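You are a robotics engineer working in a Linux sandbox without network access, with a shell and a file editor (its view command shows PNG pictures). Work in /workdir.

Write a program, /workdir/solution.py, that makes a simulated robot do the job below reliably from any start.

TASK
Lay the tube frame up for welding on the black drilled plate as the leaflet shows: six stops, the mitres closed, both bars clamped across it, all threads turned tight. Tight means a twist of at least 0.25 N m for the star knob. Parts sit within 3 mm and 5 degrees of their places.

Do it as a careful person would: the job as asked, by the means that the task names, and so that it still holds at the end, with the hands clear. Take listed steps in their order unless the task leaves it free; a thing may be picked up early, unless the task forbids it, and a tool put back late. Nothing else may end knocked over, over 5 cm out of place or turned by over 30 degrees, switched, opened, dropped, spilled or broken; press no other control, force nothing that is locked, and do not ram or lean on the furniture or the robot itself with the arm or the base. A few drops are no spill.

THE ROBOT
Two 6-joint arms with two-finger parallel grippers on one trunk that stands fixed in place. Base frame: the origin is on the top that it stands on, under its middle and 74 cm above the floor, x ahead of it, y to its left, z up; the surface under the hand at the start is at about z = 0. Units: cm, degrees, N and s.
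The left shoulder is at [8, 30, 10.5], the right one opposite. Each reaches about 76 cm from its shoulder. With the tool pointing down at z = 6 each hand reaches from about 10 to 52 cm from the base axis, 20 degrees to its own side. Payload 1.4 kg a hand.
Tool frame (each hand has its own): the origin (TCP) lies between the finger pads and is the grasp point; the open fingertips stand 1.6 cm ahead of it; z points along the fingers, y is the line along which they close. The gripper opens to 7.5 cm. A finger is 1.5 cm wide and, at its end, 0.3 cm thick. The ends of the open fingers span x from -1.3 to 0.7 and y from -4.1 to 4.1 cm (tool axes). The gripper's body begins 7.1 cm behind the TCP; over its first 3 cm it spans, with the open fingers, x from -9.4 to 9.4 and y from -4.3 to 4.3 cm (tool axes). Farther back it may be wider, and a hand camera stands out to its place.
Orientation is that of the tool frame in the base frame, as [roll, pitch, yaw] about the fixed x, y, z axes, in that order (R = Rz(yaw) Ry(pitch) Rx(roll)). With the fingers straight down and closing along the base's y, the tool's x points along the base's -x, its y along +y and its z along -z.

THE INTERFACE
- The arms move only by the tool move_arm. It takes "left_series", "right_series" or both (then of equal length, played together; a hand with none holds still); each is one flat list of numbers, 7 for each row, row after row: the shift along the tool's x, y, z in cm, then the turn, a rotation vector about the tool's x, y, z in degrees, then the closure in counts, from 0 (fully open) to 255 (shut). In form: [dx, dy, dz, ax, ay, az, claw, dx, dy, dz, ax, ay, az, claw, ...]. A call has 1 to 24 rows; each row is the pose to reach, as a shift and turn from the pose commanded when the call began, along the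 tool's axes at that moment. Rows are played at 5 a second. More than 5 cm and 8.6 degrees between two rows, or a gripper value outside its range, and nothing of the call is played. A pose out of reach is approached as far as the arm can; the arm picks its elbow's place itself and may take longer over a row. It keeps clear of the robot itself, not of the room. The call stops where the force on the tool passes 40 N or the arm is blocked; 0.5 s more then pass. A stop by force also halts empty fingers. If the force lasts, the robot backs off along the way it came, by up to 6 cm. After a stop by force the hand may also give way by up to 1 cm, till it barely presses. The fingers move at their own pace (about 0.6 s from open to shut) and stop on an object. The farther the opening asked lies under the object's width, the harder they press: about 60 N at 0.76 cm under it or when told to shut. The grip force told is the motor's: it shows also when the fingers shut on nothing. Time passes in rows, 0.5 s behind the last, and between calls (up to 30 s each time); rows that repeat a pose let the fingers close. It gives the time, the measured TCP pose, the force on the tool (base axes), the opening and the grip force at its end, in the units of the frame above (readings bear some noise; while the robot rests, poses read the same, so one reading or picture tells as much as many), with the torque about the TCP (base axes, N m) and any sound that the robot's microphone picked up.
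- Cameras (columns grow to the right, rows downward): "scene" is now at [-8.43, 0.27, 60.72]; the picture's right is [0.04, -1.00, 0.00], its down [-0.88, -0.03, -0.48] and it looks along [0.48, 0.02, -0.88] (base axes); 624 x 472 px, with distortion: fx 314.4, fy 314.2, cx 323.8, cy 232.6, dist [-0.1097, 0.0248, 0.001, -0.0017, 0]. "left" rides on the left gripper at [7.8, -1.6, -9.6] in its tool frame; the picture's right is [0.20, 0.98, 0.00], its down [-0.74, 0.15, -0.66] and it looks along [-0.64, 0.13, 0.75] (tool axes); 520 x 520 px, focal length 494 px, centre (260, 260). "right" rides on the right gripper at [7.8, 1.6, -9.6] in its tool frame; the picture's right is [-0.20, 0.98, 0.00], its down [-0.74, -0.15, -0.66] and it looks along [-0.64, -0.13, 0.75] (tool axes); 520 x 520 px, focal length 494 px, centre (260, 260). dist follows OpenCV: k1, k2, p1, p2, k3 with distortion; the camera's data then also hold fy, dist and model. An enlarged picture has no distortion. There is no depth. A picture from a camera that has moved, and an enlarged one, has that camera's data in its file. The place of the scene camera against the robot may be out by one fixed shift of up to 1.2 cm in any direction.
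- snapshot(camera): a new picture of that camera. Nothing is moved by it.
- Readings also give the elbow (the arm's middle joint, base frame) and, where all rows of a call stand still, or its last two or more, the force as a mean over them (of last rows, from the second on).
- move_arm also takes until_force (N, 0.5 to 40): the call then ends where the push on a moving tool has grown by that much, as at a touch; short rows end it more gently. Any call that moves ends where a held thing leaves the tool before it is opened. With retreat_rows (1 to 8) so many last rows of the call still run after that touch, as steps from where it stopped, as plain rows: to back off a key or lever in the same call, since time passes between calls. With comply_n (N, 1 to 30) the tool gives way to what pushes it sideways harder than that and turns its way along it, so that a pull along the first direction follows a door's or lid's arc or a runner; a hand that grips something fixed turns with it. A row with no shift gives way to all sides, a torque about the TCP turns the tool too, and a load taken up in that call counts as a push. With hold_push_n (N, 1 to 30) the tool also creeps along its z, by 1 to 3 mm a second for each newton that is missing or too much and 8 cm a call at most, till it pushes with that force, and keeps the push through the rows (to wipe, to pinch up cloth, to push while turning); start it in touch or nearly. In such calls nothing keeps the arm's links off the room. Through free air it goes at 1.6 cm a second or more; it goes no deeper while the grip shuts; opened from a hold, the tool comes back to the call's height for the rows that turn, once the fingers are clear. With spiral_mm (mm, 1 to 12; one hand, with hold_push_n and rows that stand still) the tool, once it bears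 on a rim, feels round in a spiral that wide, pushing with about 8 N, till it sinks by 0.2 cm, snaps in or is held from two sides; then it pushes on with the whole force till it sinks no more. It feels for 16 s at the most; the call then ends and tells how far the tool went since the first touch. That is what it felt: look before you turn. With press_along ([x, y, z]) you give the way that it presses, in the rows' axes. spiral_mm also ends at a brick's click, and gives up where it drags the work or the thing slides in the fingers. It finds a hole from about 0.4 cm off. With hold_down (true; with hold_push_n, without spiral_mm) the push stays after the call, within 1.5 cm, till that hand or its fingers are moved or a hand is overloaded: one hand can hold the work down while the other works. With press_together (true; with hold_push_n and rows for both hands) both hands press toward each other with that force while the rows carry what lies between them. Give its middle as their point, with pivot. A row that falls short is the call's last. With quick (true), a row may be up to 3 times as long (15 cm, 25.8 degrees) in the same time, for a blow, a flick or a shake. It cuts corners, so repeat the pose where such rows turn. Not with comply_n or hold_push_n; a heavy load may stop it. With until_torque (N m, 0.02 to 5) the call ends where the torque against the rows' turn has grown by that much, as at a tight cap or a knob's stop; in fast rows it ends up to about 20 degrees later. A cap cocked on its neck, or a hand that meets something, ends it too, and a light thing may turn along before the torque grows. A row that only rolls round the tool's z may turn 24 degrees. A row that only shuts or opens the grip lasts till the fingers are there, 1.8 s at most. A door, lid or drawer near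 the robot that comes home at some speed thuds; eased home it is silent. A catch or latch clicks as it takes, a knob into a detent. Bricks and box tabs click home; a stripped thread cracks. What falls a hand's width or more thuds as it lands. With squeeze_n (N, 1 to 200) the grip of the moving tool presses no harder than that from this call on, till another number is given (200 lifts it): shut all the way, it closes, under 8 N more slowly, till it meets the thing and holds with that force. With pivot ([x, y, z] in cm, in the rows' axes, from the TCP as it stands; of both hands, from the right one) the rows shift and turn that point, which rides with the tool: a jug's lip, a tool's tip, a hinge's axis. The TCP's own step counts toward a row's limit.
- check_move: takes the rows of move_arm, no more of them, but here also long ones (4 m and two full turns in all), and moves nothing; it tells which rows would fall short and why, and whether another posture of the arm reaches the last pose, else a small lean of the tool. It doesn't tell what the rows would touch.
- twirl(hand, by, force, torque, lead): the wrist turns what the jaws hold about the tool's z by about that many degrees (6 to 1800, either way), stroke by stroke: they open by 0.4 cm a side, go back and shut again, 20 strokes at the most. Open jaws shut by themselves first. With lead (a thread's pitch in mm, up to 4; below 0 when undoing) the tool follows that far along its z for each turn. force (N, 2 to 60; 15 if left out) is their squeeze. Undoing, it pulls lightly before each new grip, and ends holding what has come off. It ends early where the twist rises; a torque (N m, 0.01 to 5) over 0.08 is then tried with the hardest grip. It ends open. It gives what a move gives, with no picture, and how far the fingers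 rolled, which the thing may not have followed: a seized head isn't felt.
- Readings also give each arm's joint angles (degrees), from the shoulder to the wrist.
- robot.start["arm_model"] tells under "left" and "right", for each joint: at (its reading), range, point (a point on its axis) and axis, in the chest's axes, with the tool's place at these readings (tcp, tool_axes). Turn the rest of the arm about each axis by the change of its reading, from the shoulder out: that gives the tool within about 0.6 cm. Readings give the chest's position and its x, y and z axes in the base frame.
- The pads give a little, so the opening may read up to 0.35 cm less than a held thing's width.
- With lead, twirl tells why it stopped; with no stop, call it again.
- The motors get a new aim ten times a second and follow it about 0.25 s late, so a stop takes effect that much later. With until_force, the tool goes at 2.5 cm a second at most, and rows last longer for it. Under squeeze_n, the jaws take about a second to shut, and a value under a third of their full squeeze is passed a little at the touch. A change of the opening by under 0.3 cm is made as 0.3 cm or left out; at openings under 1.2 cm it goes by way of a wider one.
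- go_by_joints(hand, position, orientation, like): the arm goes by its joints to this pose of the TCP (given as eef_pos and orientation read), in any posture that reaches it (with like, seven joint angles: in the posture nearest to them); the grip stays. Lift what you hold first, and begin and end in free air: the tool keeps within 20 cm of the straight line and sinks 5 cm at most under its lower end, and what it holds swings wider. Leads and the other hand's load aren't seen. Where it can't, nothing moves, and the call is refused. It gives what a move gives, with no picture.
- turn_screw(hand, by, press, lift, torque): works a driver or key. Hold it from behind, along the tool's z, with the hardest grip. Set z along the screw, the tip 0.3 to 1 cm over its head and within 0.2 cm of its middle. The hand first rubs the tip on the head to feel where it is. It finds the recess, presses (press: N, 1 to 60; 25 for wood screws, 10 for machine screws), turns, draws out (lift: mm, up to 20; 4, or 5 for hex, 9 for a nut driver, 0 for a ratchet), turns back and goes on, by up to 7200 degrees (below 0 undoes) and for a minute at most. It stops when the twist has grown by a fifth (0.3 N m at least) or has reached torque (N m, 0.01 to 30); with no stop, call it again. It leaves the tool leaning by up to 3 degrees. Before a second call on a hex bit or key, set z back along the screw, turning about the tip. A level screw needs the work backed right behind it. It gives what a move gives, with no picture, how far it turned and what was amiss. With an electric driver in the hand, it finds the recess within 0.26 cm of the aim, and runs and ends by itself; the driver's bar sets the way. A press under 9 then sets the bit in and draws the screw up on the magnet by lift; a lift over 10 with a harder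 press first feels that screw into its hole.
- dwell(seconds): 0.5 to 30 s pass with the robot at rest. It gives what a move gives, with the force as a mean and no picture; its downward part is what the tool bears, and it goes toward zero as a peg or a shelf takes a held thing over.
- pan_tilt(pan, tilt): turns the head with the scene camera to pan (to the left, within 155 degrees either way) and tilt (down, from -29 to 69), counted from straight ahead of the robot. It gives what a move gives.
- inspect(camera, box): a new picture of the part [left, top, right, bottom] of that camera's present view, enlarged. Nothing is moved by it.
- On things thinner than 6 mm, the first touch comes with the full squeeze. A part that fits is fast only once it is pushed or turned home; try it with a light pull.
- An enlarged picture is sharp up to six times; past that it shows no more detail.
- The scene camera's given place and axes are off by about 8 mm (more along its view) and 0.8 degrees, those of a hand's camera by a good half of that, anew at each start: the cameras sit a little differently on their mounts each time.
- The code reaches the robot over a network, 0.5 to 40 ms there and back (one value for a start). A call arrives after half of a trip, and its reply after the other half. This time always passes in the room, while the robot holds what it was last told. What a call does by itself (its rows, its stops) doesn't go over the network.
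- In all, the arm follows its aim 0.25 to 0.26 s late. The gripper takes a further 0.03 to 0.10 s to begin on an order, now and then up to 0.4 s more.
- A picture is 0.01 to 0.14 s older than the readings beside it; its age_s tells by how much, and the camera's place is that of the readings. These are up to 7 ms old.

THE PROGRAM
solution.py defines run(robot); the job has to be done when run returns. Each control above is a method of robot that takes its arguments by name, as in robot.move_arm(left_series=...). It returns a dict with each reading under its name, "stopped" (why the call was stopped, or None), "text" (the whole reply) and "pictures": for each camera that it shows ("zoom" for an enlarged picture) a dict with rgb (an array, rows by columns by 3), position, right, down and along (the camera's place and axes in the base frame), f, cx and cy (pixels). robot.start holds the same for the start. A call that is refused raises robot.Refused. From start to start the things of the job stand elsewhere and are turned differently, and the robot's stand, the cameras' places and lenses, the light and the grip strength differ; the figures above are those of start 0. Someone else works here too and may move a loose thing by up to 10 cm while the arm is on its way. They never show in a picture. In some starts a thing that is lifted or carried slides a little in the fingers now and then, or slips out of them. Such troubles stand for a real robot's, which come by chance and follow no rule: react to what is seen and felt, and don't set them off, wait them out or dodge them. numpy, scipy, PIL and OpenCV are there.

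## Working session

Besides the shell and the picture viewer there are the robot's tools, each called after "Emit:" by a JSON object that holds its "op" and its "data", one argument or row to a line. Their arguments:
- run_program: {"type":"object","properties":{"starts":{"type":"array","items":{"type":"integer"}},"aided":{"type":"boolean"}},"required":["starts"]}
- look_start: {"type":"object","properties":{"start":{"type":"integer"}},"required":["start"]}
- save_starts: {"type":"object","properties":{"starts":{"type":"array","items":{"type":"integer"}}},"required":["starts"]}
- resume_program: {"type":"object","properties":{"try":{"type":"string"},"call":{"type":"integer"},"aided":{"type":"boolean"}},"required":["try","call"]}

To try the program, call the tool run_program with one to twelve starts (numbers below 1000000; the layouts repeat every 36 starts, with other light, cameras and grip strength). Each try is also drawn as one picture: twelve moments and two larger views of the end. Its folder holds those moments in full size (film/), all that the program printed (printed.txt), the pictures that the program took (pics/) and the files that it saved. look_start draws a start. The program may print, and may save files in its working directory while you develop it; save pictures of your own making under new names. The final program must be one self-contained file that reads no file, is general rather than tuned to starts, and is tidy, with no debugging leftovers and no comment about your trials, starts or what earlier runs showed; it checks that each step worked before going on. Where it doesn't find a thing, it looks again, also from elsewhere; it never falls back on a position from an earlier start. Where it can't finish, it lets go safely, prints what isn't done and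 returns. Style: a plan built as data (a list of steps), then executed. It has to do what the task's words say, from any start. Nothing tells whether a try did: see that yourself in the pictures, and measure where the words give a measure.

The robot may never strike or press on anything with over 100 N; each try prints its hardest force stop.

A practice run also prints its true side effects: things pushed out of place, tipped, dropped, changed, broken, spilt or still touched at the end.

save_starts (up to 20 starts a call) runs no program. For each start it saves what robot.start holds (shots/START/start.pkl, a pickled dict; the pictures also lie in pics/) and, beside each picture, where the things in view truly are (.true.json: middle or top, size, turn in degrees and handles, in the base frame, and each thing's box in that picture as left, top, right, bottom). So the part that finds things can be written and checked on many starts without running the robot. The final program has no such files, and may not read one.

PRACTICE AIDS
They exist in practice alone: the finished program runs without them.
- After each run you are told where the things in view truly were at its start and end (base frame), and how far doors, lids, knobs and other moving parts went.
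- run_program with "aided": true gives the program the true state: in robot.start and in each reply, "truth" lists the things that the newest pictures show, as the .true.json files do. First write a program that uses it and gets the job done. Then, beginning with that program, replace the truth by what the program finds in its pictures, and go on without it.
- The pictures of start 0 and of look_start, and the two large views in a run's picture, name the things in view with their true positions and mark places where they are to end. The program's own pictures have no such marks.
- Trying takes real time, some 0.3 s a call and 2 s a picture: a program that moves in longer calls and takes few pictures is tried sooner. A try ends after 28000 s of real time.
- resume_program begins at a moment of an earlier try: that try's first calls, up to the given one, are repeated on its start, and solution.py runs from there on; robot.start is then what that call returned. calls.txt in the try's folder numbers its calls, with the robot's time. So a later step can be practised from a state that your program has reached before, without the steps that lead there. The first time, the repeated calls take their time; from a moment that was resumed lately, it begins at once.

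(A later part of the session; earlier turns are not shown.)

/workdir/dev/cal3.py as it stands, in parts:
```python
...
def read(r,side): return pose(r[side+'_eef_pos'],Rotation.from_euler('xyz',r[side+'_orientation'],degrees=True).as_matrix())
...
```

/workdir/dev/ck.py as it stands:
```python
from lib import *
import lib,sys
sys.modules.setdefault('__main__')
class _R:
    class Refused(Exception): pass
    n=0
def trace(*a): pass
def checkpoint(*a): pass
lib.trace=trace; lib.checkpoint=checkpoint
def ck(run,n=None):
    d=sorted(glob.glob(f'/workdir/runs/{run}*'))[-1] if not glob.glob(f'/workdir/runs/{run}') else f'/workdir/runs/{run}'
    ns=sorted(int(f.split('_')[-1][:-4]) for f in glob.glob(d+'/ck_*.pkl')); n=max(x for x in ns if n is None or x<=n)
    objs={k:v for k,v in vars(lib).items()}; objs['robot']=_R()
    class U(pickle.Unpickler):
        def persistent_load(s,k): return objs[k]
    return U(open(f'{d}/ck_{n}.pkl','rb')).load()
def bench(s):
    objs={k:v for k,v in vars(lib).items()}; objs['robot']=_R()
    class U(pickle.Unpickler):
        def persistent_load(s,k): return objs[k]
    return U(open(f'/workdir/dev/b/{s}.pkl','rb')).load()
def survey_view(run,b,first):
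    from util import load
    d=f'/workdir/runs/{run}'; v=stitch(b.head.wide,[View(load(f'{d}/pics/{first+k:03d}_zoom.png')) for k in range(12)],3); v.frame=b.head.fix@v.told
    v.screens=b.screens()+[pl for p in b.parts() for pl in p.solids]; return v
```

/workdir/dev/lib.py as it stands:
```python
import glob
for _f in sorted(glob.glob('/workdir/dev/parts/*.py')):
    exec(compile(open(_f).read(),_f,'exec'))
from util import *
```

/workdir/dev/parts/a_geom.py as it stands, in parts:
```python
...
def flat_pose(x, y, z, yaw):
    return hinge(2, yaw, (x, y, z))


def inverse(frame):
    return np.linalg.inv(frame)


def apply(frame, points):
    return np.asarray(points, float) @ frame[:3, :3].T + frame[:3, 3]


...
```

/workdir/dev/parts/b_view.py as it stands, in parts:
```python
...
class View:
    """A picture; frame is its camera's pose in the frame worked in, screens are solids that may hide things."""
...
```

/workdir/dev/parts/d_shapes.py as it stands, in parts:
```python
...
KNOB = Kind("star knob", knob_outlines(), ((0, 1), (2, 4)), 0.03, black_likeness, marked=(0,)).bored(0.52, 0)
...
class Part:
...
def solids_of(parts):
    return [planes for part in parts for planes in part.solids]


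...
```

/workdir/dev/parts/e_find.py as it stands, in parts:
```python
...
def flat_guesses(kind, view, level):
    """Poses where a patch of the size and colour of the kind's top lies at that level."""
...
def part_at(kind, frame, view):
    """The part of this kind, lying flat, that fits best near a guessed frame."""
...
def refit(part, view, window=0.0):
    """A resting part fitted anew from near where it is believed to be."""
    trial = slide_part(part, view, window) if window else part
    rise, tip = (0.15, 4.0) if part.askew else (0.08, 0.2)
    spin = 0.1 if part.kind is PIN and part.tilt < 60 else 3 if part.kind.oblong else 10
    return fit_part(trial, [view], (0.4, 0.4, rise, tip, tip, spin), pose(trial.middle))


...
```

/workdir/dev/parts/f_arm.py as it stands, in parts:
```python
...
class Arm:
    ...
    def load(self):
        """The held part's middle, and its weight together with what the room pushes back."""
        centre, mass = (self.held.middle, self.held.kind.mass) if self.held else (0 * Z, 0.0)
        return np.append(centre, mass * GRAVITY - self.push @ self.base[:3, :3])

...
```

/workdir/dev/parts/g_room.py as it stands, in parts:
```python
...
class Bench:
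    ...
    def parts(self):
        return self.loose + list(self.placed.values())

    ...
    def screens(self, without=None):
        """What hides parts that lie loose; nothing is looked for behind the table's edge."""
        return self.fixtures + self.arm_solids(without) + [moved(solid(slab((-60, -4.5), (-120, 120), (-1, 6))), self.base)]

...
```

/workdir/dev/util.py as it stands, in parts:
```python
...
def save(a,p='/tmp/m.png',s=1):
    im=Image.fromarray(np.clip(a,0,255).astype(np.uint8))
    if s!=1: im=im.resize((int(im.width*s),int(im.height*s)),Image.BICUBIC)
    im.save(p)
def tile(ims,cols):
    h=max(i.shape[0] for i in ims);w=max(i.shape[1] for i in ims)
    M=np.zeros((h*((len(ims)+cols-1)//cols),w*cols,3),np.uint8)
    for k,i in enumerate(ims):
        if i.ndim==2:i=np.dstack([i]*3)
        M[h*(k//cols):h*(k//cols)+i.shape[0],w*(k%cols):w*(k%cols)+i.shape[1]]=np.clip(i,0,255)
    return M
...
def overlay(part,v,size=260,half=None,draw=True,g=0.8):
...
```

```bash
cd /workdir/dev; cat parts/h_grips.py
```

```text
# ---------------------------------------------------------------- choosing grips

HOVER = 4.8
PICK_GAPS = (1.4, 0.85, 0.55, 0.35)
RELEASE_GAP = 0.4
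RELAY_COST = 30.0
DRAG_COST = 50.0
STOP_HEIGHT = 3.2
DIP = 5.0
WINDING_STEP = 7.2
TUBE_TOP = PLATE_TOP + 2.5
BAR_TOP = TUBE_TOP + 1.4
SLOTS = {
    PIN: [flat_pose(x, y, PLATE_TOP - PIN_SHANK, 0) for x, y in ((-10, -10), (-10, 10), (10, -10), (10, 10), (0, -15), (0, 15))],
    LONG_TUBE: [flat_pose(7.45 * sign, 0, PLATE_TOP, 90 * sign) for sign in (-1, 1)],
    SHORT_TUBE: [flat_pose(0, 12.45 * sign, PLATE_TOP, 90 + 90 * sign) for sign in (-1, 1)],
    BAR: [flat_pose(*stud, TUBE_TOP, 0) for stud in STUDS],
    KNOB: [flat_pose(*stud, BAR_TOP, 0) for stud in STUDS],
}


class Handling:
    """The ways to hold a kind of part: tool poses in its frame with their costs, and the turns that leave it the same."""

    def __init__(self, width, entry, spins, styles, skews=(4, 8)):
        self.width, self.entry, self.skews = width, entry, skews
        self.spins = hinge(2, np.arange(spins) * 360 / spins)
        self.grips, self.costs = (np.array(column) for column in zip(*styles))


def tip_drop(lean):
    """How far the lowest corner of a leaning finger lies under the TCP."""
    lean = math.radians(lean)
    return FINGER_TIP * math.cos(lean) + max(0.7 * math.sin(lean), -0.5 * math.sin(lean))


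def beam_styles(kind, offsets, yaws):
    return [(tool_pose((offset, 0, clear + tip_drop(lean)), yaw, lean), (lean / 25) ** 2 + (offset / 2.4) ** 2 + 2 * clear)
            for offset in offsets for yaw in yaws for lean in (-25, -12, 0, 10, 20, 30, 40) for clear in (0.3, 0.4 * kind.size[2])]


def flank_styles(kind, offsets):
    """Grips by the top and the bottom, for a beam that has fallen on its side."""
    flanks = [nudge_about(pose(kind.middle), roll * np.eye(6)[3]) for roll in (-90, 90)]
    bottom = (kind.size[2] - kind.size[1]) / 2
    return [(flank @ tool_pose((offset, 0, bottom + 1.2 + tip_drop(lean)), yaw, lean), 5 + (lean / 25) ** 2 + (offset / 2.4) ** 2)
            for flank in flanks for offset in offsets for yaw in (0, 180) for lean in (-20, 0, 25)]


def round_styles(leans, lows):
    return [(tool_pose((0, 0, low + tip_drop(lean)), 0, lean), (lean / 25) ** 2 + 2 * (lean < -20) + 1.5 * (low - lows[0]))
            for lean in leans for low in lows]


def lying_styles():
    """Grips with the fingertips, which keep off the table beside a lying pin: across its head, or by its two ends."""
    styles = [(hinge(0, side, PIN.middle) @ tool_pose(0.85 * Z, 0), 6.0) for side in (-90, 90)]
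    for lean in (-118, -110, -100, -90, -75, -60, -52, -46, -42, 58, 63, 70, 80, 90, 105, 120, 132):
        slant = lean - math.copysign(90, lean)
        back = (tip_drop(slant) - 0.9) / math.cos(math.radians(slant))
        styles += [(tool_pose(level * Z, 0, lean) @ pose(-back * Z), cost) for level, cost in ((4.0, 5.0), (2.5, 10.0))]
    return styles


def rim_styles():
    """Grips across the head of a star knob that has fallen over, from all round."""
    return [(tool_pose(1.85 * Z, 0, lean) @ pose(-back * Z), 5 + back) for lean in range(45, 330, 10) for back in (0.4, 1.15)]


HANDLING = {
    PIN: Handling(2.4, 2.8, 24, round_styles((-40, -25, -12, 0, 12, 25, 33, 40, 50, 60), (2.6, 3.4, 4.2)) + lying_styles(),
                  skews=(12, 24, 33)),
    LONG_TUBE: Handling(2.5, 3.8, 1, beam_styles(LONG_TUBE, (-9, -6, -4, -2, 0, 2, 4, 6, 9), (0, 180))
                        + flank_styles(LONG_TUBE, (-6, -3, 0, 3, 6))),
    SHORT_TUBE: Handling(2.5, 3.8, 1, beam_styles(SHORT_TUBE, (-4.2, -3.6, -3, 0, 3, 3.6, 4.2), (0, 180))
                         + flank_styles(SHORT_TUBE, (-4, 0, 4))),
    BAR: Handling(2.6, 3.0, 2, beam_styles(BAR, (-6.5, -4, -2, 0, 2, 4, 6.5), (0,)) + flank_styles(BAR, (-4, 0, 4))),
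    KNOB: Handling(3.9, 1.6, 24, round_styles((-25, -12, 0, 12, 25, 33, 40), (0.7, 1.5)) + rim_styles()),
}


def span(kind, grips):
    """The width between the pads, for tool poses in the part's frame."""
    return np.where(np.abs(grips[..., 2, 1]) > 0.7, kind.size[2], HANDLING[kind].width)


@dataclass
class Reach:
    """For each style of grip, how an arm best holds a part in one place: the cost, the tool pose and the opening."""
    cost: np.ndarray
    tool: np.ndarray
    opening: np.ndarray


@dataclass
class Carry:
    cost: float
    arm: Arm
    part: Part
    style: int
    grasp: np.ndarray
    opening: float
    slot: np.ndarray
    release: np.ndarray
    number: int = None
    setbacks: int = 0


@dataclass
class Drag:
    cost: float
    arm: Arm
    part: Part
    grasp: np.ndarray
    opening: float
    route: np.ndarray


def way_out(tools):
    """The direction nearest to straight up in which the open fingers slide off a part."""
    across = tools[..., :3, 1]
    return unit(Z - across * across[..., 2:])


def raised(tools, height):
    tools = tools.copy()
    tools[..., :3, 3] += height * way_out(tools)
    return tools


def over_table(tools, slant):
    """Whether the fingertips, the rails and the camera keep over the table, and the fingers' line slants by no more."""
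    corners = np.array([(0.7, 0, FINGER_TIP), (-0.5, 0, FINGER_TIP), (-9.4, 0, -4.3), (9.6, 0, -9.2)])
    return (carried(tools, corners)[..., 2].min(-1) > 0.1) & (np.abs(tools[..., 2, 1]) < math.sin(math.radians(slant)))


def strain(arm, tools, straight):
    """Cost of the postures for these poses, from which the hand must rise straight by so much and then to a hover."""
    room = joint_room(arm.joints_at(tools)) - 2
    able = room > 0
    if able.any():
        room[able] = np.minimum(room[able], joint_room(arm.joints_at(raised(tools[able], straight))) - 1)
        room[able] *= joint_room(arm.joints_near(raised(tools[able], HOVER + 0.5))) > 0
    return np.where(room > 0, 12 / (np.abs(room) + 3), np.inf)


def winding_path(arm, tool, axis):
    """Postures in which the hand turns clockwise from a pose about an upright axis, half a turn at most.

    Far out it leans a little, to leave the wrist room.
    """
    tools = pose(axis) @ hinge(2, np.arange(25) * -WINDING_STEP) @ pose(-axis) @ tool
    path = arm.joints_near(tools, 3.0, np.arange(0.5, 5.1, 0.5))
    return path[np.minimum.accumulate(joint_room(path)) > 2]


def finger_room(opening, solids, tools):
    """The room that the hand has to spare in these poses, among solids and over the table."""
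    skin = hand_skin(opening, 0.45)
    points = carried(tools, skin)
    extra = 0.5 * (skin[:, 2] < -4)
    return np.minimum((distance_to(solids, points) - extra).min(1), (points[..., 2] - extra).min(1) * 2) - 0.15


def crowding(bench, arm, tools, opening):
    """Cost of how near the arm comes to tall things and to itself, in these poses and over them."""
    far = np.min([arm.clearances(arm.joints_near(raised(tools, height)), bench.tall_solids(arm), opening)
                  for height in (0, HOVER)], 0)
    least = far.min(1)
    return np.where((far[:, 0] > 0.2) & (least > -1.2), 5 * ramp(least, 4, 1) + 12 * ramp(least, 1.5, -1.2), np.inf)


def misgivings(bench, tools):
    """Cost of how near these poses are to ones that have not worked out."""
    apart = [((step_of(inverse(failed) @ tools) / np.repeat([1.5, 15], 3)) ** 2).sum(-1) for failed in bench.failures]
    return sum(6 * np.exp(-square / 2) + 10 * np.exp(-square * 8) for square in apart)


def reach_for(bench, arm, kind, frame, gaps, without=(), styles=True, skew=0.0):
    """How the arm can hold a part that lies in this frame, with one of these gaps beside each finger.

    With skew the hand leans sideways by so many degrees, and tips the part as it shuts.
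    """
    handling = HANDLING[kind]
    tools = frame @ handling.spins @ nudge_about(pose(1.6 * kind.middle), skew * np.eye(6)[3]) @ handling.grips[:, None]
    widths = np.broadcast_to(span(kind, handling.grips)[:, None] + abs(skew) / 20, tools.shape[:2])
    cost, opening = np.full(widths.shape, np.inf), np.zeros(widths.shape)
    able = np.reshape(styles, (-1, 1)) & over_table(tools, 58 if kind.oblong else 38)
    cost[able] = strain(arm, tools[able], handling.entry if on_plate(frame[:3, 3]) else 1.5) + 10 * tools[able][:, 2, 1] ** 2
    for width in np.unique(widths[np.isfinite(cost)]):
        able = np.isfinite(cost) & (widths == width)
        near = [planes for planes in bench.solids(without) if distance_to([planes], apply(frame, kind.skin)).min() < 15]
        spaces = np.minimum(gaps, (FULL_OPENING - width) / 2)
        rooms = np.array([in_batches(partial(finger_room, width + 2 * space, near), tools[able], 25) for space in spaces])
        costs = np.where(rooms > 0, 0.5 / (np.abs(rooms) + 0.05) + 1.5 / spaces[:, None], np.inf)
        cost[able] += costs.min(0) + 4 * abs(skew) / max(handling.skews)
        opening[able] = width + 2 * spaces[costs.argmin(0)]
    able = np.isfinite(cost)
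    if able.any():
        cost[able] += crowding(bench, arm, tools[able], np.median(opening[able])) + misgivings(bench, tools[able])
    if on_plate(frame[:3, 3]):
        holes = carried(inverse(tools @ camera_seat(arm.side)), bench.empty_holes())
        slopes = holes[..., :2] / np.abs(holes[..., 2:])
        cost += 6 / (1 + ((np.abs(slopes[..., 0]) < 0.45) & (np.abs(slopes[..., 1] - 0.13) < 0.33)).sum(-1))
    if kind is KNOB and frame[2, 3] > TUBE_TOP:
        steps = np.array([len(winding_path(arm, tool, frame[:3, 3])) for tool in raised(tools[able], 0.6)])
        cost[able] += np.where(steps > 10, (25 - steps) / 2, np.inf)
    best = np.arange(len(cost)), cost.argmin(1)
    return Reach(cost[best], tools[best], opening[best])


def pick_reach(bench, arm, part):
    """A part that is in hand already can only be held as it is; one in a tight spot or far out may be taken askew."""
    carry, handling = bench.carry, HANDLING[part.kind]
    count = len(handling.grips)
    if carry and carry.part is part:
        cost = np.where((np.arange(count) == carry.style) & (arm is carry.arm), 0.0, np.inf)
        return Reach(cost, np.tile(carry.grasp, (count, 1, 1)), np.full(count, carry.opening))
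    reach = reach_for(bench, arm, part.kind, part.frame, PICK_GAPS, [part])
    if part.tilt < 45 and not on_plate(part.middle) and reach.cost.min() > 9:
        for skew in np.outer((-1, 1), handling.skews).ravel():
            other = reach_for(bench, arm, part.kind, part.frame, PICK_GAPS, [part], -handling.grips[:, 2, 2] > 0.8, skew)
            better = other.cost < reach.cost
            for mine, theirs in zip(vars(reach).values(), vars(other).values()):
                mine[better] = theirs[better]
    return reach


def place_reach(bench, arm, kind, slot, parts, styles=True):
    """Parts that lie in the slot already are no obstacles.

    A knob goes onto its stud from an upright hand, a beam from one whose camera looks down on it.
    """
    gone = [part for part in parts if overlap(part, Part(kind, slot))]
    if kind is not PIN and on_plate(slot[:3, 3]):
        upright, forward_lean = -HANDLING[kind].grips[:, 2, 2], -HANDLING[kind].grips[:, 2, 0]
        styles = styles & (upright > 0.999 if kind is KNOB else forward_lean < 0.4)
    return reach_for(bench, arm, kind, slot, (RELEASE_GAP,), gone, styles)


def carry_of(arm, part, pick, place):
    cost = pick.cost + place.cost + HANDLING[part.kind].costs
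    style = cost.argmin()
    slot = place.tool[style] @ inverse(HANDLING[part.kind].grips[style])
    return Carry(cost[style], arm, part, style, pick.tool[style], pick.opening[style], slot, place.tool[style])


def spare_holes(bench):
    return [pose(hole - PIN_SHANK * Z) for hole in bench.empty_holes() if all(norm((hole - slot[:3, 3])[:2]) > 1 for slot in SLOTS[PIN])]


def rests_for(part):
    """How a part is turned when it is put by: upright, or as near as one grip gets it, to fall the rest of the way."""
    kind = part.kind
    if kind.oblong:
        turns = hinge(0, (-90, -35, 35, 90) if part.tilt > 55 else (0,))
    else:
        turns = hinge(1, [90] if kind is PIN else [0] + [tilt for tilt in (18, 55, 90, 100, 180) if -10 < part.tilt - tilt < 100])
    lifts = -carried(turns, kind.edges[:, :3] - kind.middle)[..., 2].min(1) + 0.3 * (kind.oblong and part.tilt > 55)
    return np.array([pose(lift * Z) for lift in lifts]) @ turns @ pose(-kind.middle)


def spots_for(bench, part, shunned):
    """Frames in which a part may be put by for a new grip: on the free table, and for a pin in a spare hole."""
    kind = part.kind
    yaws = np.arange(0, 360 if part.tilt > 45 else 180 if kind is BAR else 1 if kind is KNOB else 360, 20.0)
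    places = apply(bench.base, level_grid((6, -56), (56, 57), 0, 1 / 3).reshape(-1, 3))
    solids = bench.solids([part]) + bench.parked_solids() + [planes - (0, 0, 0, 5) for planes in shunned]
    places = places[(distance_to(solids, places) > 4) & (np.abs(places[:, 1]) < 48)]
    frames = np.array([pose(place) for place in places])[:, None, None] @ hinge(2, yaws)[:, None] @ rests_for(part)
    frames = frames.reshape(-1, 4, 4)
    spine = np.outer(np.linspace(-0.5, 0.5, 9), kind.size * (X if kind.oblong else Z)) + kind.middle
    room = distance_to(solids, carried(frames, spine)).min(1) - kind.size[1] / 2
    frames, costs = frames[room > 1.5], 6 / room[room > 1.5] + 6 * (frames[room > 1.5, 2, 2] < 0.99)
    if kind is PIN and not shunned and not (bench.carry and bench.carry.setbacks > 3):
        frames, costs = np.concatenate([frames, spare_holes(bench)]), np.append(costs, np.zeros(len(spare_holes(bench))))
    return frames, costs + misgivings(bench, frames)


def rough_costs(arm, kind, frames, style_costs):
    """What it costs at best to reach each of the frames with one of the cheapest styles, things around aside."""
    handling = HANDLING[kind]
    spins = handling.spins[::max(1, len(handling.spins) // 8)]
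    costs, tries = np.full(len(frames), np.inf), np.zeros(len(frames))
    for style in np.argsort(style_costs)[:np.isfinite(style_costs).sum()]:
        tools = frames[:, None] @ spins @ handling.grips[style]
        able = over_table(tools, 58 if kind.oblong else 6) & (tries < 10)[:, None]
        cost = np.full(able.shape, np.inf)
        cost[able] = strain(arm, tools[able], 1.5)
        costs, tries = np.minimum(costs, cost.min(1) + style_costs[style]), tries + able.any(1)
    return costs


def remoteness(kind, frames):
    """Stands in for the cost of getting a part into a slot from frames in which no grip will do it."""
    tilts = angle_between(frames[..., :3, 2], Z)
    return 60 + tilts * (tilts > (135 if kind is PIN else 45)) / 2 + np.linalg.norm(frames[..., :2, 3] - (-20, 0), axis=-1) / 2


def plan_relay(bench, part, picks, places, limit=np.inf, shunned=()):
    """A carry to a spot, well off the shunned solids, from which the rest of the part's way costs less than limit."""
    kind, own = part.kind, HANDLING[part.kind].costs
    ends = {arm: own + np.min([place.cost for (other, _), place in places.items() if other is arm], 0) for arm in picks}
    if kind is PIN and part.tilt > 45:
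        for arm, hole in product(picks, spare_holes(bench)[::2]):
            ends[arm] = np.minimum(ends[arm], own + 15 + place_reach(bench, arm, kind, hole, [part], own > 4.5).cost)
    frames, costs = spots_for(bench, part, shunned)
    there = np.min([rough_costs(arm, kind, frames, pick.cost + own) for arm, pick in picks.items()], 0)
    onward = np.min([remoteness(kind, frames), *(rough_costs(arm, kind, frames, ends[arm]) for arm in picks)], 0)
    rough = np.where(onward < limit, costs + there + onward, np.inf)
    options = []
    for spot in np.argsort(rough)[:30]:
        if np.isinf(rough[spot]) or sum(carry.cost < 60 for carry in options) >= 3:
            break
        carry = min((carry_of(arm, part, pick, place_reach(bench, arm, kind, frames[spot], [part], np.isfinite(pick.cost)))
                     for arm, pick in picks.items()), key=lambda carry: carry.cost)
        if np.isfinite(carry.cost):
            rest = min(remoteness(kind, frames[spot]),
                       *((reach_for(bench, arm, kind, frames[spot], PICK_GAPS, [part]).cost + ends[arm]).min() for arm in picks))
            carry.cost += costs[spot] + rest
            options += [carry] * bool(rest < limit)
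    return min(options, key=lambda carry: carry.cost, default=None)


def open_slots(bench, kind):
    return {number: slot for number, slot in enumerate(SLOTS[kind]) if (kind, number) not in bench.placed}


def picks_of(bench, part):
    return {arm: pick_reach(bench, arm, part) for arm in bench.arms.values()}


def places_of(bench, kind, parts):
    return {(arm, number): place_reach(bench, arm, kind, slot, parts)
            for arm in bench.arms.values() for number, slot in open_slots(bench, kind).items()}


def plan_carry(bench, kind):
    """The next carry of a part of this kind: into an open slot where one grip does it, else to a spot between, if any."""
    if bench.carry and bench.carry.part.kind is not kind:
        return plan_aside(bench, bench.carry.part, kind)
    parts = [bench.carry.part] if bench.carry else [part for part in bench.loose if part.kind is kind]
    numbers = [number for number, slot in open_slots(bench, kind).items()
               if bench.carry or not any(overlap(Part(kind, slot), other) for other in bench.loose if other.kind is not kind)]
    places = places_of(bench, kind, parts)
    picks = {part: picks_of(bench, part) for part in parts}
    direct = [[min((carry_of(arm, part, pick, places[arm, number]) for arm, pick in picks[part].items()), key=lambda carry: carry.cost)
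               for number in numbers] for part in parts]
    for carry in (carry for row in direct for carry in row):
        blocked = any(overlap(other, Part(kind, carry.slot)) for other in bench.loose if other is not carry.part)
        if blocked or bench.carry and bench.carry.setbacks >= 2:
            carry.cost = np.inf
    costs = np.array([[min(carry.cost, RELAY_COST) for carry in row] for row in direct]).reshape(len(parts), len(numbers))
    for row, column in sorted(zip(*linear_sum_assignment(costs)), key=lambda pair: costs[pair]):
        part, carry = parts[row], direct[row][column]
        if min(pick.cost.min() for pick in picks[part].values()) > DRAG_COST:
            continue
        carry.number = numbers[column]
        limit = min(carry.cost - 8, np.inf if bench.carry else remoteness(kind, part.frame) - 2)
        relay = plan_relay(bench, part, picks[part], places, limit) if carry.cost >= RELAY_COST else None
        if relay and relay.cost < carry.cost + 10:
            return relay
        if np.isfinite(carry.cost):
            return carry
    return None


def claimed(bench, kind):
    """The solids of the loose parts of a kind, and of its open slots."""
    parts = [part for part in bench.loose if part.kind is kind] + [Part(kind, slot) for slot in open_slots(bench, kind).values()]
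    return solids_of(parts)


def plan_aside(bench, part, kind):
    """A carry that takes a part out of the way of another kind."""
    return plan_relay(bench, part, picks_of(bench, part), places_of(bench, part.kind, [part]), shunned=claimed(bench, kind))


def plan_clearing(bench, kind):
    """A carry that takes away the nearest of the parts that hem in those of this kind, if any."""
    gaps = {part: distance_to(claimed(bench, kind), apply(part.frame, part.kind.skin)).min()
            for part in bench.loose if part.kind in KIT and part.kind is not kind and not bench.carry}
    carries = (plan_aside(bench, part, kind) for part in sorted(gaps, key=gaps.get) if gaps[part] < 4.5)
    return next(filter(None, carries), None)


def plan_drags(bench, arm, part):
    """Pinches anywhere on a part, however askew, with motions round the arm's foot that drag it into the open."""
    kind, others = part.kind, bench.solids([part])
    skin, axis = apply(part.frame, kind.skin), part.frame[:3, 0 if kind.oblong else 2]
    spots = part.middle + np.outer((-0.3, 0, 0.3), axis) * kind.size.max()
    spots[:, 2] = np.maximum(spots[:, 2] - 1.2, skin[:, 2].min() + 0.4)
    tools = np.array([tool_pose(spot, yaw, lean) @ pose(-FINGER_TIP * Z)
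                      for spot in spots for yaw in range(0, 360, 10) for lean in (-20, -8, 0, 20, 40)])
    costs = strain(arm, tools, 1.5) + misgivings(bench, tools) + 10 * np.abs(tools[:, :3, 1] @ axis)
    tools, costs = tools[np.isfinite(costs)], costs[np.isfinite(costs)]
    feet = {side: apply(bench.base, arm_foot(side)) for side in SIDES}
    foot, outward, shares = feet[arm.side], (part.middle - feet[arm.side]) * (1, 1, 0), np.linspace(0.2, 1, 5)
    routes = np.array([[pose(foot + 0.3 * Z) @ hinge(2, math.degrees(arc * share / norm(outward))) @ pose(unit(outward) * out * share ** 3 - foot)
                        for share in shares] for arc in (-12, -8, -4, 0, 4, 8, 12) for out in (-6, 0, 5, 8) if arc or out])
    rooms = distance_to(others, carried(routes, skin)).min(2)
    radii = np.linalg.norm(carried(routes[:, -1], part.middle[None]) - list(feet.values()), axis=2).min(1)
    tolls = np.where(rooms.min(1) > 0.1, 8 / np.maximum(rooms[:, -1], 0.1) + 3 * np.abs(radii - np.clip(radii, 18, 42)), np.inf)
    for opening in (4.2, 5.4, 6.6) * bool(len(tools)):
        room = in_batches(partial(finger_room, opening, others + part.solids), tools, 25)
        totals = costs + crowding(bench, arm, tools, opening) + np.where(room > -0.1, 0.5 / (np.abs(room + 0.1) + 0.1), np.inf)
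        for best, route in product(np.argsort(totals)[:3], np.argsort(tolls)[:6]):
            poses = routes[route] @ tools[best]
            if finger_room(opening - 2, others, poses).min() > -0.1:
                cost = totals[best] + tolls[route] + strain(arm, poses, 1.5).max()
                yield Drag(cost, arm, part, tools[best], opening, routes[route])
```

```bash
cd /workdir/dev; sed -n 560,568p ../runs/050_start233/trace.txt | cut -c1-300; ls ../runs/050_start233/pics | head -30 | tr '\n' ' '; cat > /tmp/a1.py <<'E'
import sys; sys.path.insert(0,'/workdir/dev')
from ck import *
b=ck('050_start233',32); v=survey_view('050_start233',b,13)
b.loose=[p for p in b.loose if p.kind is not KNOB]
v.screens=b.screens()+solids_of(b.parts())
ims=[]
for fr in flat_guesses(KNOB,v,0.0):
    p=part_at(KNOB,fr,v); print(apply(inverse(b.base),fr[:3,3]),apply(inverse(b.base),p.middle),round(p.support,2),round(p.colour,2),round(p.seen,2),round(p.merit,2))
t=apply(b.base,np.array([25.6,-38.5,0]))
for s in (0,17,34):
    p=refit(Part(KNOB,flat_pose(*t[:2],0,s)),v); print('true',apply(inverse(b.base),p.middle),round(p.support,2),round(p.colour,2),round(p.seen,2),round(p.merit,2)); ims.append(overlay(p,v,300,5))
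ims.append(overlay(p,v,300,5,False))
save(tile(ims,4))
E
OMP_NUM_THREADS=1 python3 /tmp/a1.py
```

```text
[922] STEP 12 start the star knobs 1456.70 1457.90
[922] carry star knob right None 27.99 [ -8.8  -20.23   2.95] [-28.85 -36.98   0.  ] [-37. -50. 159.  34.   5. -47.] [-58.   7. 134.  47. -38.  79.] 6.70
[926] refind star k m0.43 s0.69 c0.51 v0.48 #305 [-0.25  0.84 -0.14]
[926] otherwise star k m0.61 s0.70 c0.82 v0.47 #306 57.16 [-0.9   2.92  2.52]
[927] TEXT check_move ['every row is in reach']
[930] refind star k m0.23 s0.64 c0.21 v0.53 #307 [-0.51  2.11  0.1 ]
[930] otherwise star k m0.43 s0.80 c0.50 v0.27 #308 87.22 [ 1.31 -0.83 -1.29]
[930] SETBACK a star knob is not where it was
[948] head stop p m0.85 s0.91 c0.98 v0.71 #309 [-0.03  0.01  0.08 -0.18 -0.46  0.  ]
000_left.json 000_left.png 000_right.json 000_right.png 000_scene.json 000_scene.png 001_zoom.json 001_zoom.png 002_zoom.json 002_zoom.png 003_zoom.json 003_zoom.png 004_zoom.json 004_zoom.png 005_zoom.json 005_zoom.png 006_zoom.json 006_zoom.png 007_zoom.json 007_zoom.png 008_zoom.json 008_zoom.png 009_zoom.json 009_zoom.png 010_zoom.json 010_zoom.png 011_zoom.json 011_zoom.png 012_zoom.json 012_zoom.png Traceback (most recent call last):
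  File "/tmp/a1.py", line 3, in <module>
    b=ck('050_start233',32); v=survey_view('050_start233',b,13)
                               ~~~~~~~~~~~^^^^^^^^^^^^^^^^^^^^^
  File "/workdir/dev/ck.py", line 24, in survey_view
    d=f'/workdir/runs/{run}'; v=stitch(b.head.wide,[View(load(f'{d}/pics/{first+k:03d}_zoom.png')) for k in range(12)],3); v.frame=b.head.fix@v.told
                                                         ~~~~^^^^^^^^^^^^^^^^^^^^^^^^^^^^^^^^^^^^
  File "/workdir/dev/util.py", line 6, in load
    d=json.load(open(p+'.json')); d={k:(np.array(v) if isinstance(v,list) else v) for k,v in d.items()}
                ~~~~^^^^^^^^^^^
FileNotFoundError: [Errno 2] No such file or directory: '/workdir/runs/050_start233/pics/013_zoom.json'
```

View /tmp/m.png

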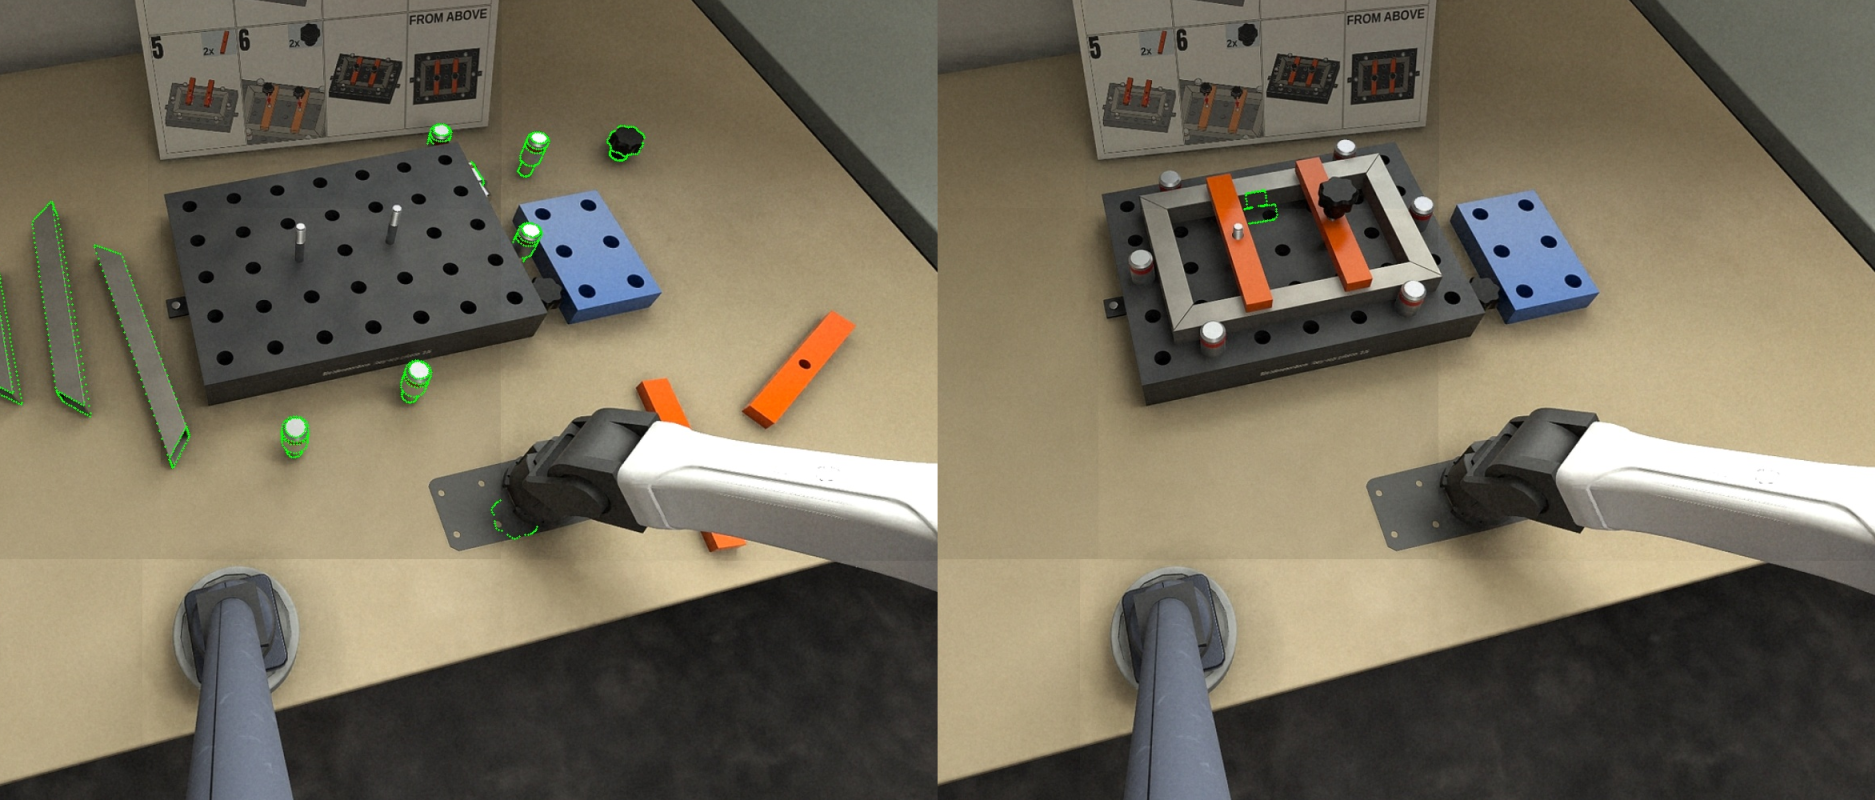

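```bash
cd /workdir/dev; ls ../runs/050_start233/pics | grep png | head -34 | tr '\n' ' '; first=$(ls ../runs/050_start233/pics | grep zoom.png | sed -n 13p | cut -c1-3); sed -i "s/,b,13)/,b,$((10#$first)))/" /tmp/a1.py; OMP_NUM_THREADS=1 python3 /tmp/a1.py
```

```text
000_left.png 000_right.png 000_scene.png 001_zoom.png 002_zoom.png 003_zoom.png 004_zoom.png 005_zoom.png 006_zoom.png 007_zoom.png 008_zoom.png 009_zoom.png 010_zoom.png 011_zoom.png 012_zoom.png 025_zoom.png 026_zoom.png 027_zoom.png 028_zoom.png 029_zoom.png 030_zoom.png 031_zoom.png 033_zoom.png 034_zoom.png 035_zoom.png 036_zoom.png 037_zoom.png 046_left.png 050_left.png 053_left.png 056_left.png 058_left.png 062_left.png 064_left.png Traceback (most recent call last):
  File "/tmp/a1.py", line 3, in <module>
    b=ck('050_start233',32); v=survey_view('050_start233',b,25)
                               ~~~~~~~~~~~^^^^^^^^^^^^^^^^^^^^^
  File "/workdir/dev/ck.py", line 24, in survey_view
    d=f'/workdir/runs/{run}'; v=stitch(b.head.wide,[View(load(f'{d}/pics/{first+k:03d}_zoom.png')) for k in range(12)],3); v.frame=b.head.fix@v.told
                                                         ~~~~^^^^^^^^^^^^^^^^^^^^^^^^^^^^^^^^^^^^
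  File "/workdir/dev/util.py", line 6, in load
    d=json.load(open(p+'.json')); d={k:(np.array(v) if isinstance(v,list) else v) for k,v in d.items()}
                ~~~~^^^^^^^^^^^
FileNotFoundError: [Errno 2] No such file or directory: '/workdir/runs/050_start233/pics/032_zoom.json'
```

View /tmp/m.png

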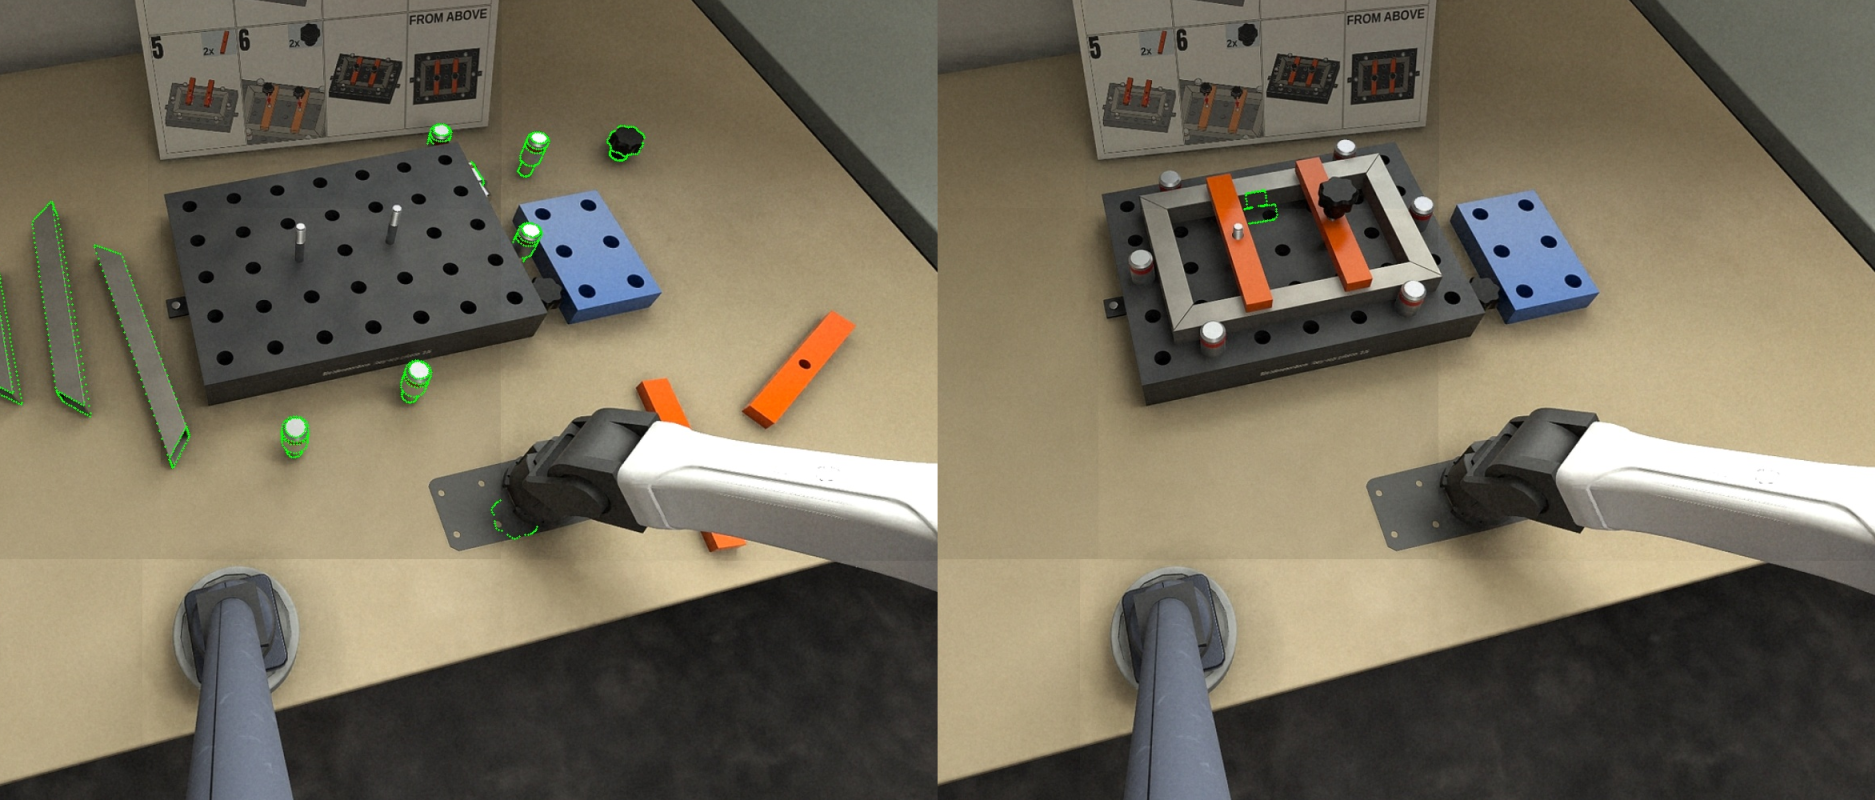

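```bash
cd /workdir/dev; python3 - <<'E'
s=open('ck.py').read()
s=s.replace("[View(load(f'{d}/pics/{first+k:03d}_zoom.png')) for k in range(12)]","[View(load(f)) for f in sorted((f for f in glob.glob(d+'/pics/*_zoom.png') if int(f.split('/')[-1].split('_')[0])>=first),key=lambda f:int(f.split('/')[-1].split('_')[0]))[:12]]")
open('ck.py','w').write(s)
E
OMP_NUM_THREADS=1 python3 /tmp/a1.py
```

```text
[ 44.462 -57.238   0.   ] [ 44.804 -57.692   1.484] 0.95 0.95 1.0 0.95
[ 44.462 -57.238   0.   ] [ 44.804 -57.692   1.484] 0.96 0.95 1.0 0.96
[ 44.462 -57.238   0.   ] [ 44.795 -57.736   1.5  ] 0.72 0.96 1.0 0.72
[  2.708 -82.056   0.   ] [  2.704 -82.038   1.501] 0.34 1.0 0.83 0.33
[  2.708 -82.056   0.   ] [  3.177 -82.163   1.499] 0.2 1.0 1.0 0.2
[  2.708 -82.056   0.   ] [  2.817 -82.025   1.503] 0.35 0.98 0.87 0.34
[  3.341 -25.246   0.   ] [  3.988 -26.1     1.499] 0.77 0.99 0.58 0.7
[  3.341 -25.246   0.   ] [  4.116 -26.274   1.498] 0.71 0.99 0.45 0.6
[  3.341 -25.246   0.   ] [  3.841 -26.017   1.5  ] 0.65 0.99 0.62 0.59
[ 48.705 -81.597   0.   ] [ 48.534 -81.74    1.499] 0.31 0.99 1.0 0.31
[ 48.705 -81.597   0.   ] [ 49.42  -81.879   1.499] 0.32 0.99 1.0 0.32
[ 48.705 -81.597   0.   ] [ 48.523 -81.616   1.497] 0.39 1.0 1.0 0.39
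[ 43.506 -81.649   0.   ] [ 44.045 -81.596   1.502] 0.32 1.0 1.0 0.32
[ 43.506 -81.649   0.   ] [ 44.23  -81.776   1.501] 0.3 1.0 1.0 0.3
[ 43.506 -81.649   0.   ] [ 44.106 -81.619   1.498] 0.28 1.0 1.0 0.28
[ 43.106 -81.653   0.   ] [ 44.093 -81.626   1.5  ] 0.3 1.0 1.0 0.3
[ 43.106 -81.653   0.   ] [ 43.998 -81.826   1.499] 0.29 1.0 1.0 0.29
[ 43.106 -81.653   0.   ] [ 43.396 -81.689   1.497] 0.29 1.0 1.0 0.29
[ 48.306 -81.601   0.   ] [ 48.559 -81.712   1.499] 0.33 0.99 1.0 0.33
[ 48.306 -81.601   0.   ] [ 48.231 -81.938   1.499] 0.32 0.99 1.0 0.32
[ 48.306 -81.601   0.   ] [ 48.513 -81.626   1.498] 0.4 1.0 1.0 0.4
[ 13.107 -81.952   0.   ] [ 13.077 -81.937   1.497] 0.31 1.0 1.0 0.31
[ 13.107 -81.952   0.   ] [ 12.779 -82.159   1.498] 0.27 1.0 1.0 0.27
[ 13.107 -81.952   0.   ] [ 13.052 -81.91    1.497] 0.33 1.0 1.0 0.33
[ 17.907 -81.904   0.   ] [ 17.585 -81.903   1.496] 0.28 1.0 1.0 0.28
[ 17.907 -81.904   0.   ] [ 17.811 -82.281   1.499] 0.26 1.0 1.0 0.26
[ 17.907 -81.904   0.   ] [ 17.326 -81.919   1.5  ] 0.33 1.0 1.0 0.33
[ 18.307 -81.9     0.   ] [ 18.637 -81.962   1.498] 0.27 1.0 1.0 0.27
[ 18.307 -81.9     0.   ] [ 18.968 -82.182   1.498] 0.22 1.0 1.0 0.22
[ 18.307 -81.9     0.   ] [ 18.921 -81.827   1.498] 0.26 1.0 1.0 0.26
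[ 12.707 -81.956   0.   ] [ 12.251 -82.189   1.5  ] 0.29 1.0 1.0 0.29
[ 12.707 -81.956   0.   ] [ 12.766 -82.14    1.498] 0.31 1.0 1.0 0.31
[ 12.707 -81.956   0.   ] [ 12.701 -81.923   1.501] 0.28 1.0 1.0 0.28
[ 53.105 -81.553   0.   ] [ 53.466 -81.604   1.499] 0.36 1.0 1.0 0.36
[ 53.105 -81.553   0.   ] [ 53.515 -81.874   1.5  ] 0.33 0.99 1.0 0.33
[ 53.105 -81.553   0.   ] [ 53.42  -81.544   1.499] 0.36 0.99 1.0 0.36
[ 52.705 -81.557   0.   ] [ 53.468 -81.606   1.5  ] 0.36 1.0 1.0 0.36
[ 52.705 -81.557   0.   ] [ 53.504 -81.903   1.502] 0.27 0.98 1.0 0.27
[ 52.705 -81.557   0.   ] [ 52.803 -81.539   1.5  ] 0.39 1.0 1.0 0.39
[ 57.905 -81.505   0.   ] [ 57.548 -81.532   1.499] 0.35 0.99 1.0 0.35
[ 57.905 -81.505   0.   ] [ 58.76  -81.681   1.502] 0.28 0.99 1.0 0.28
[ 57.905 -81.505   0.   ] [ 57.471 -81.427   1.502] 0.31 0.99 1.0 0.31
[  5.108 -82.032   0.   ] [  5.337 -82.298   1.499] 0.26 1.0 1.0 0.26
[  5.108 -82.032   0.   ] [  4.796 -82.22    1.501] 0.25 1.0 1.0 0.25
[  5.108 -82.032   0.   ] [  5.64  -81.998   1.498] 0.31 1.0 1.0 0.31
[  5.508 -82.028   0.   ] [  5.317 -82.358   1.5  ] 0.19 1.0 1.0 0.19
[  5.508 -82.028   0.   ] [  5.417 -82.284   1.5  ] 0.22 1.0 1.0 0.22
[  5.508 -82.028   0.   ] [  5.638 -81.993   1.5  ] 0.31 1.0 1.0 0.31
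true [ 25.715 -38.449   1.498] 0.61 0.89 0.39 0.51
true [ 25.687 -38.345   1.491] 0.72 0.89 0.36 0.59
true [ 25.723 -38.512   1.506] 0.61 0.83 0.38 0.5
```

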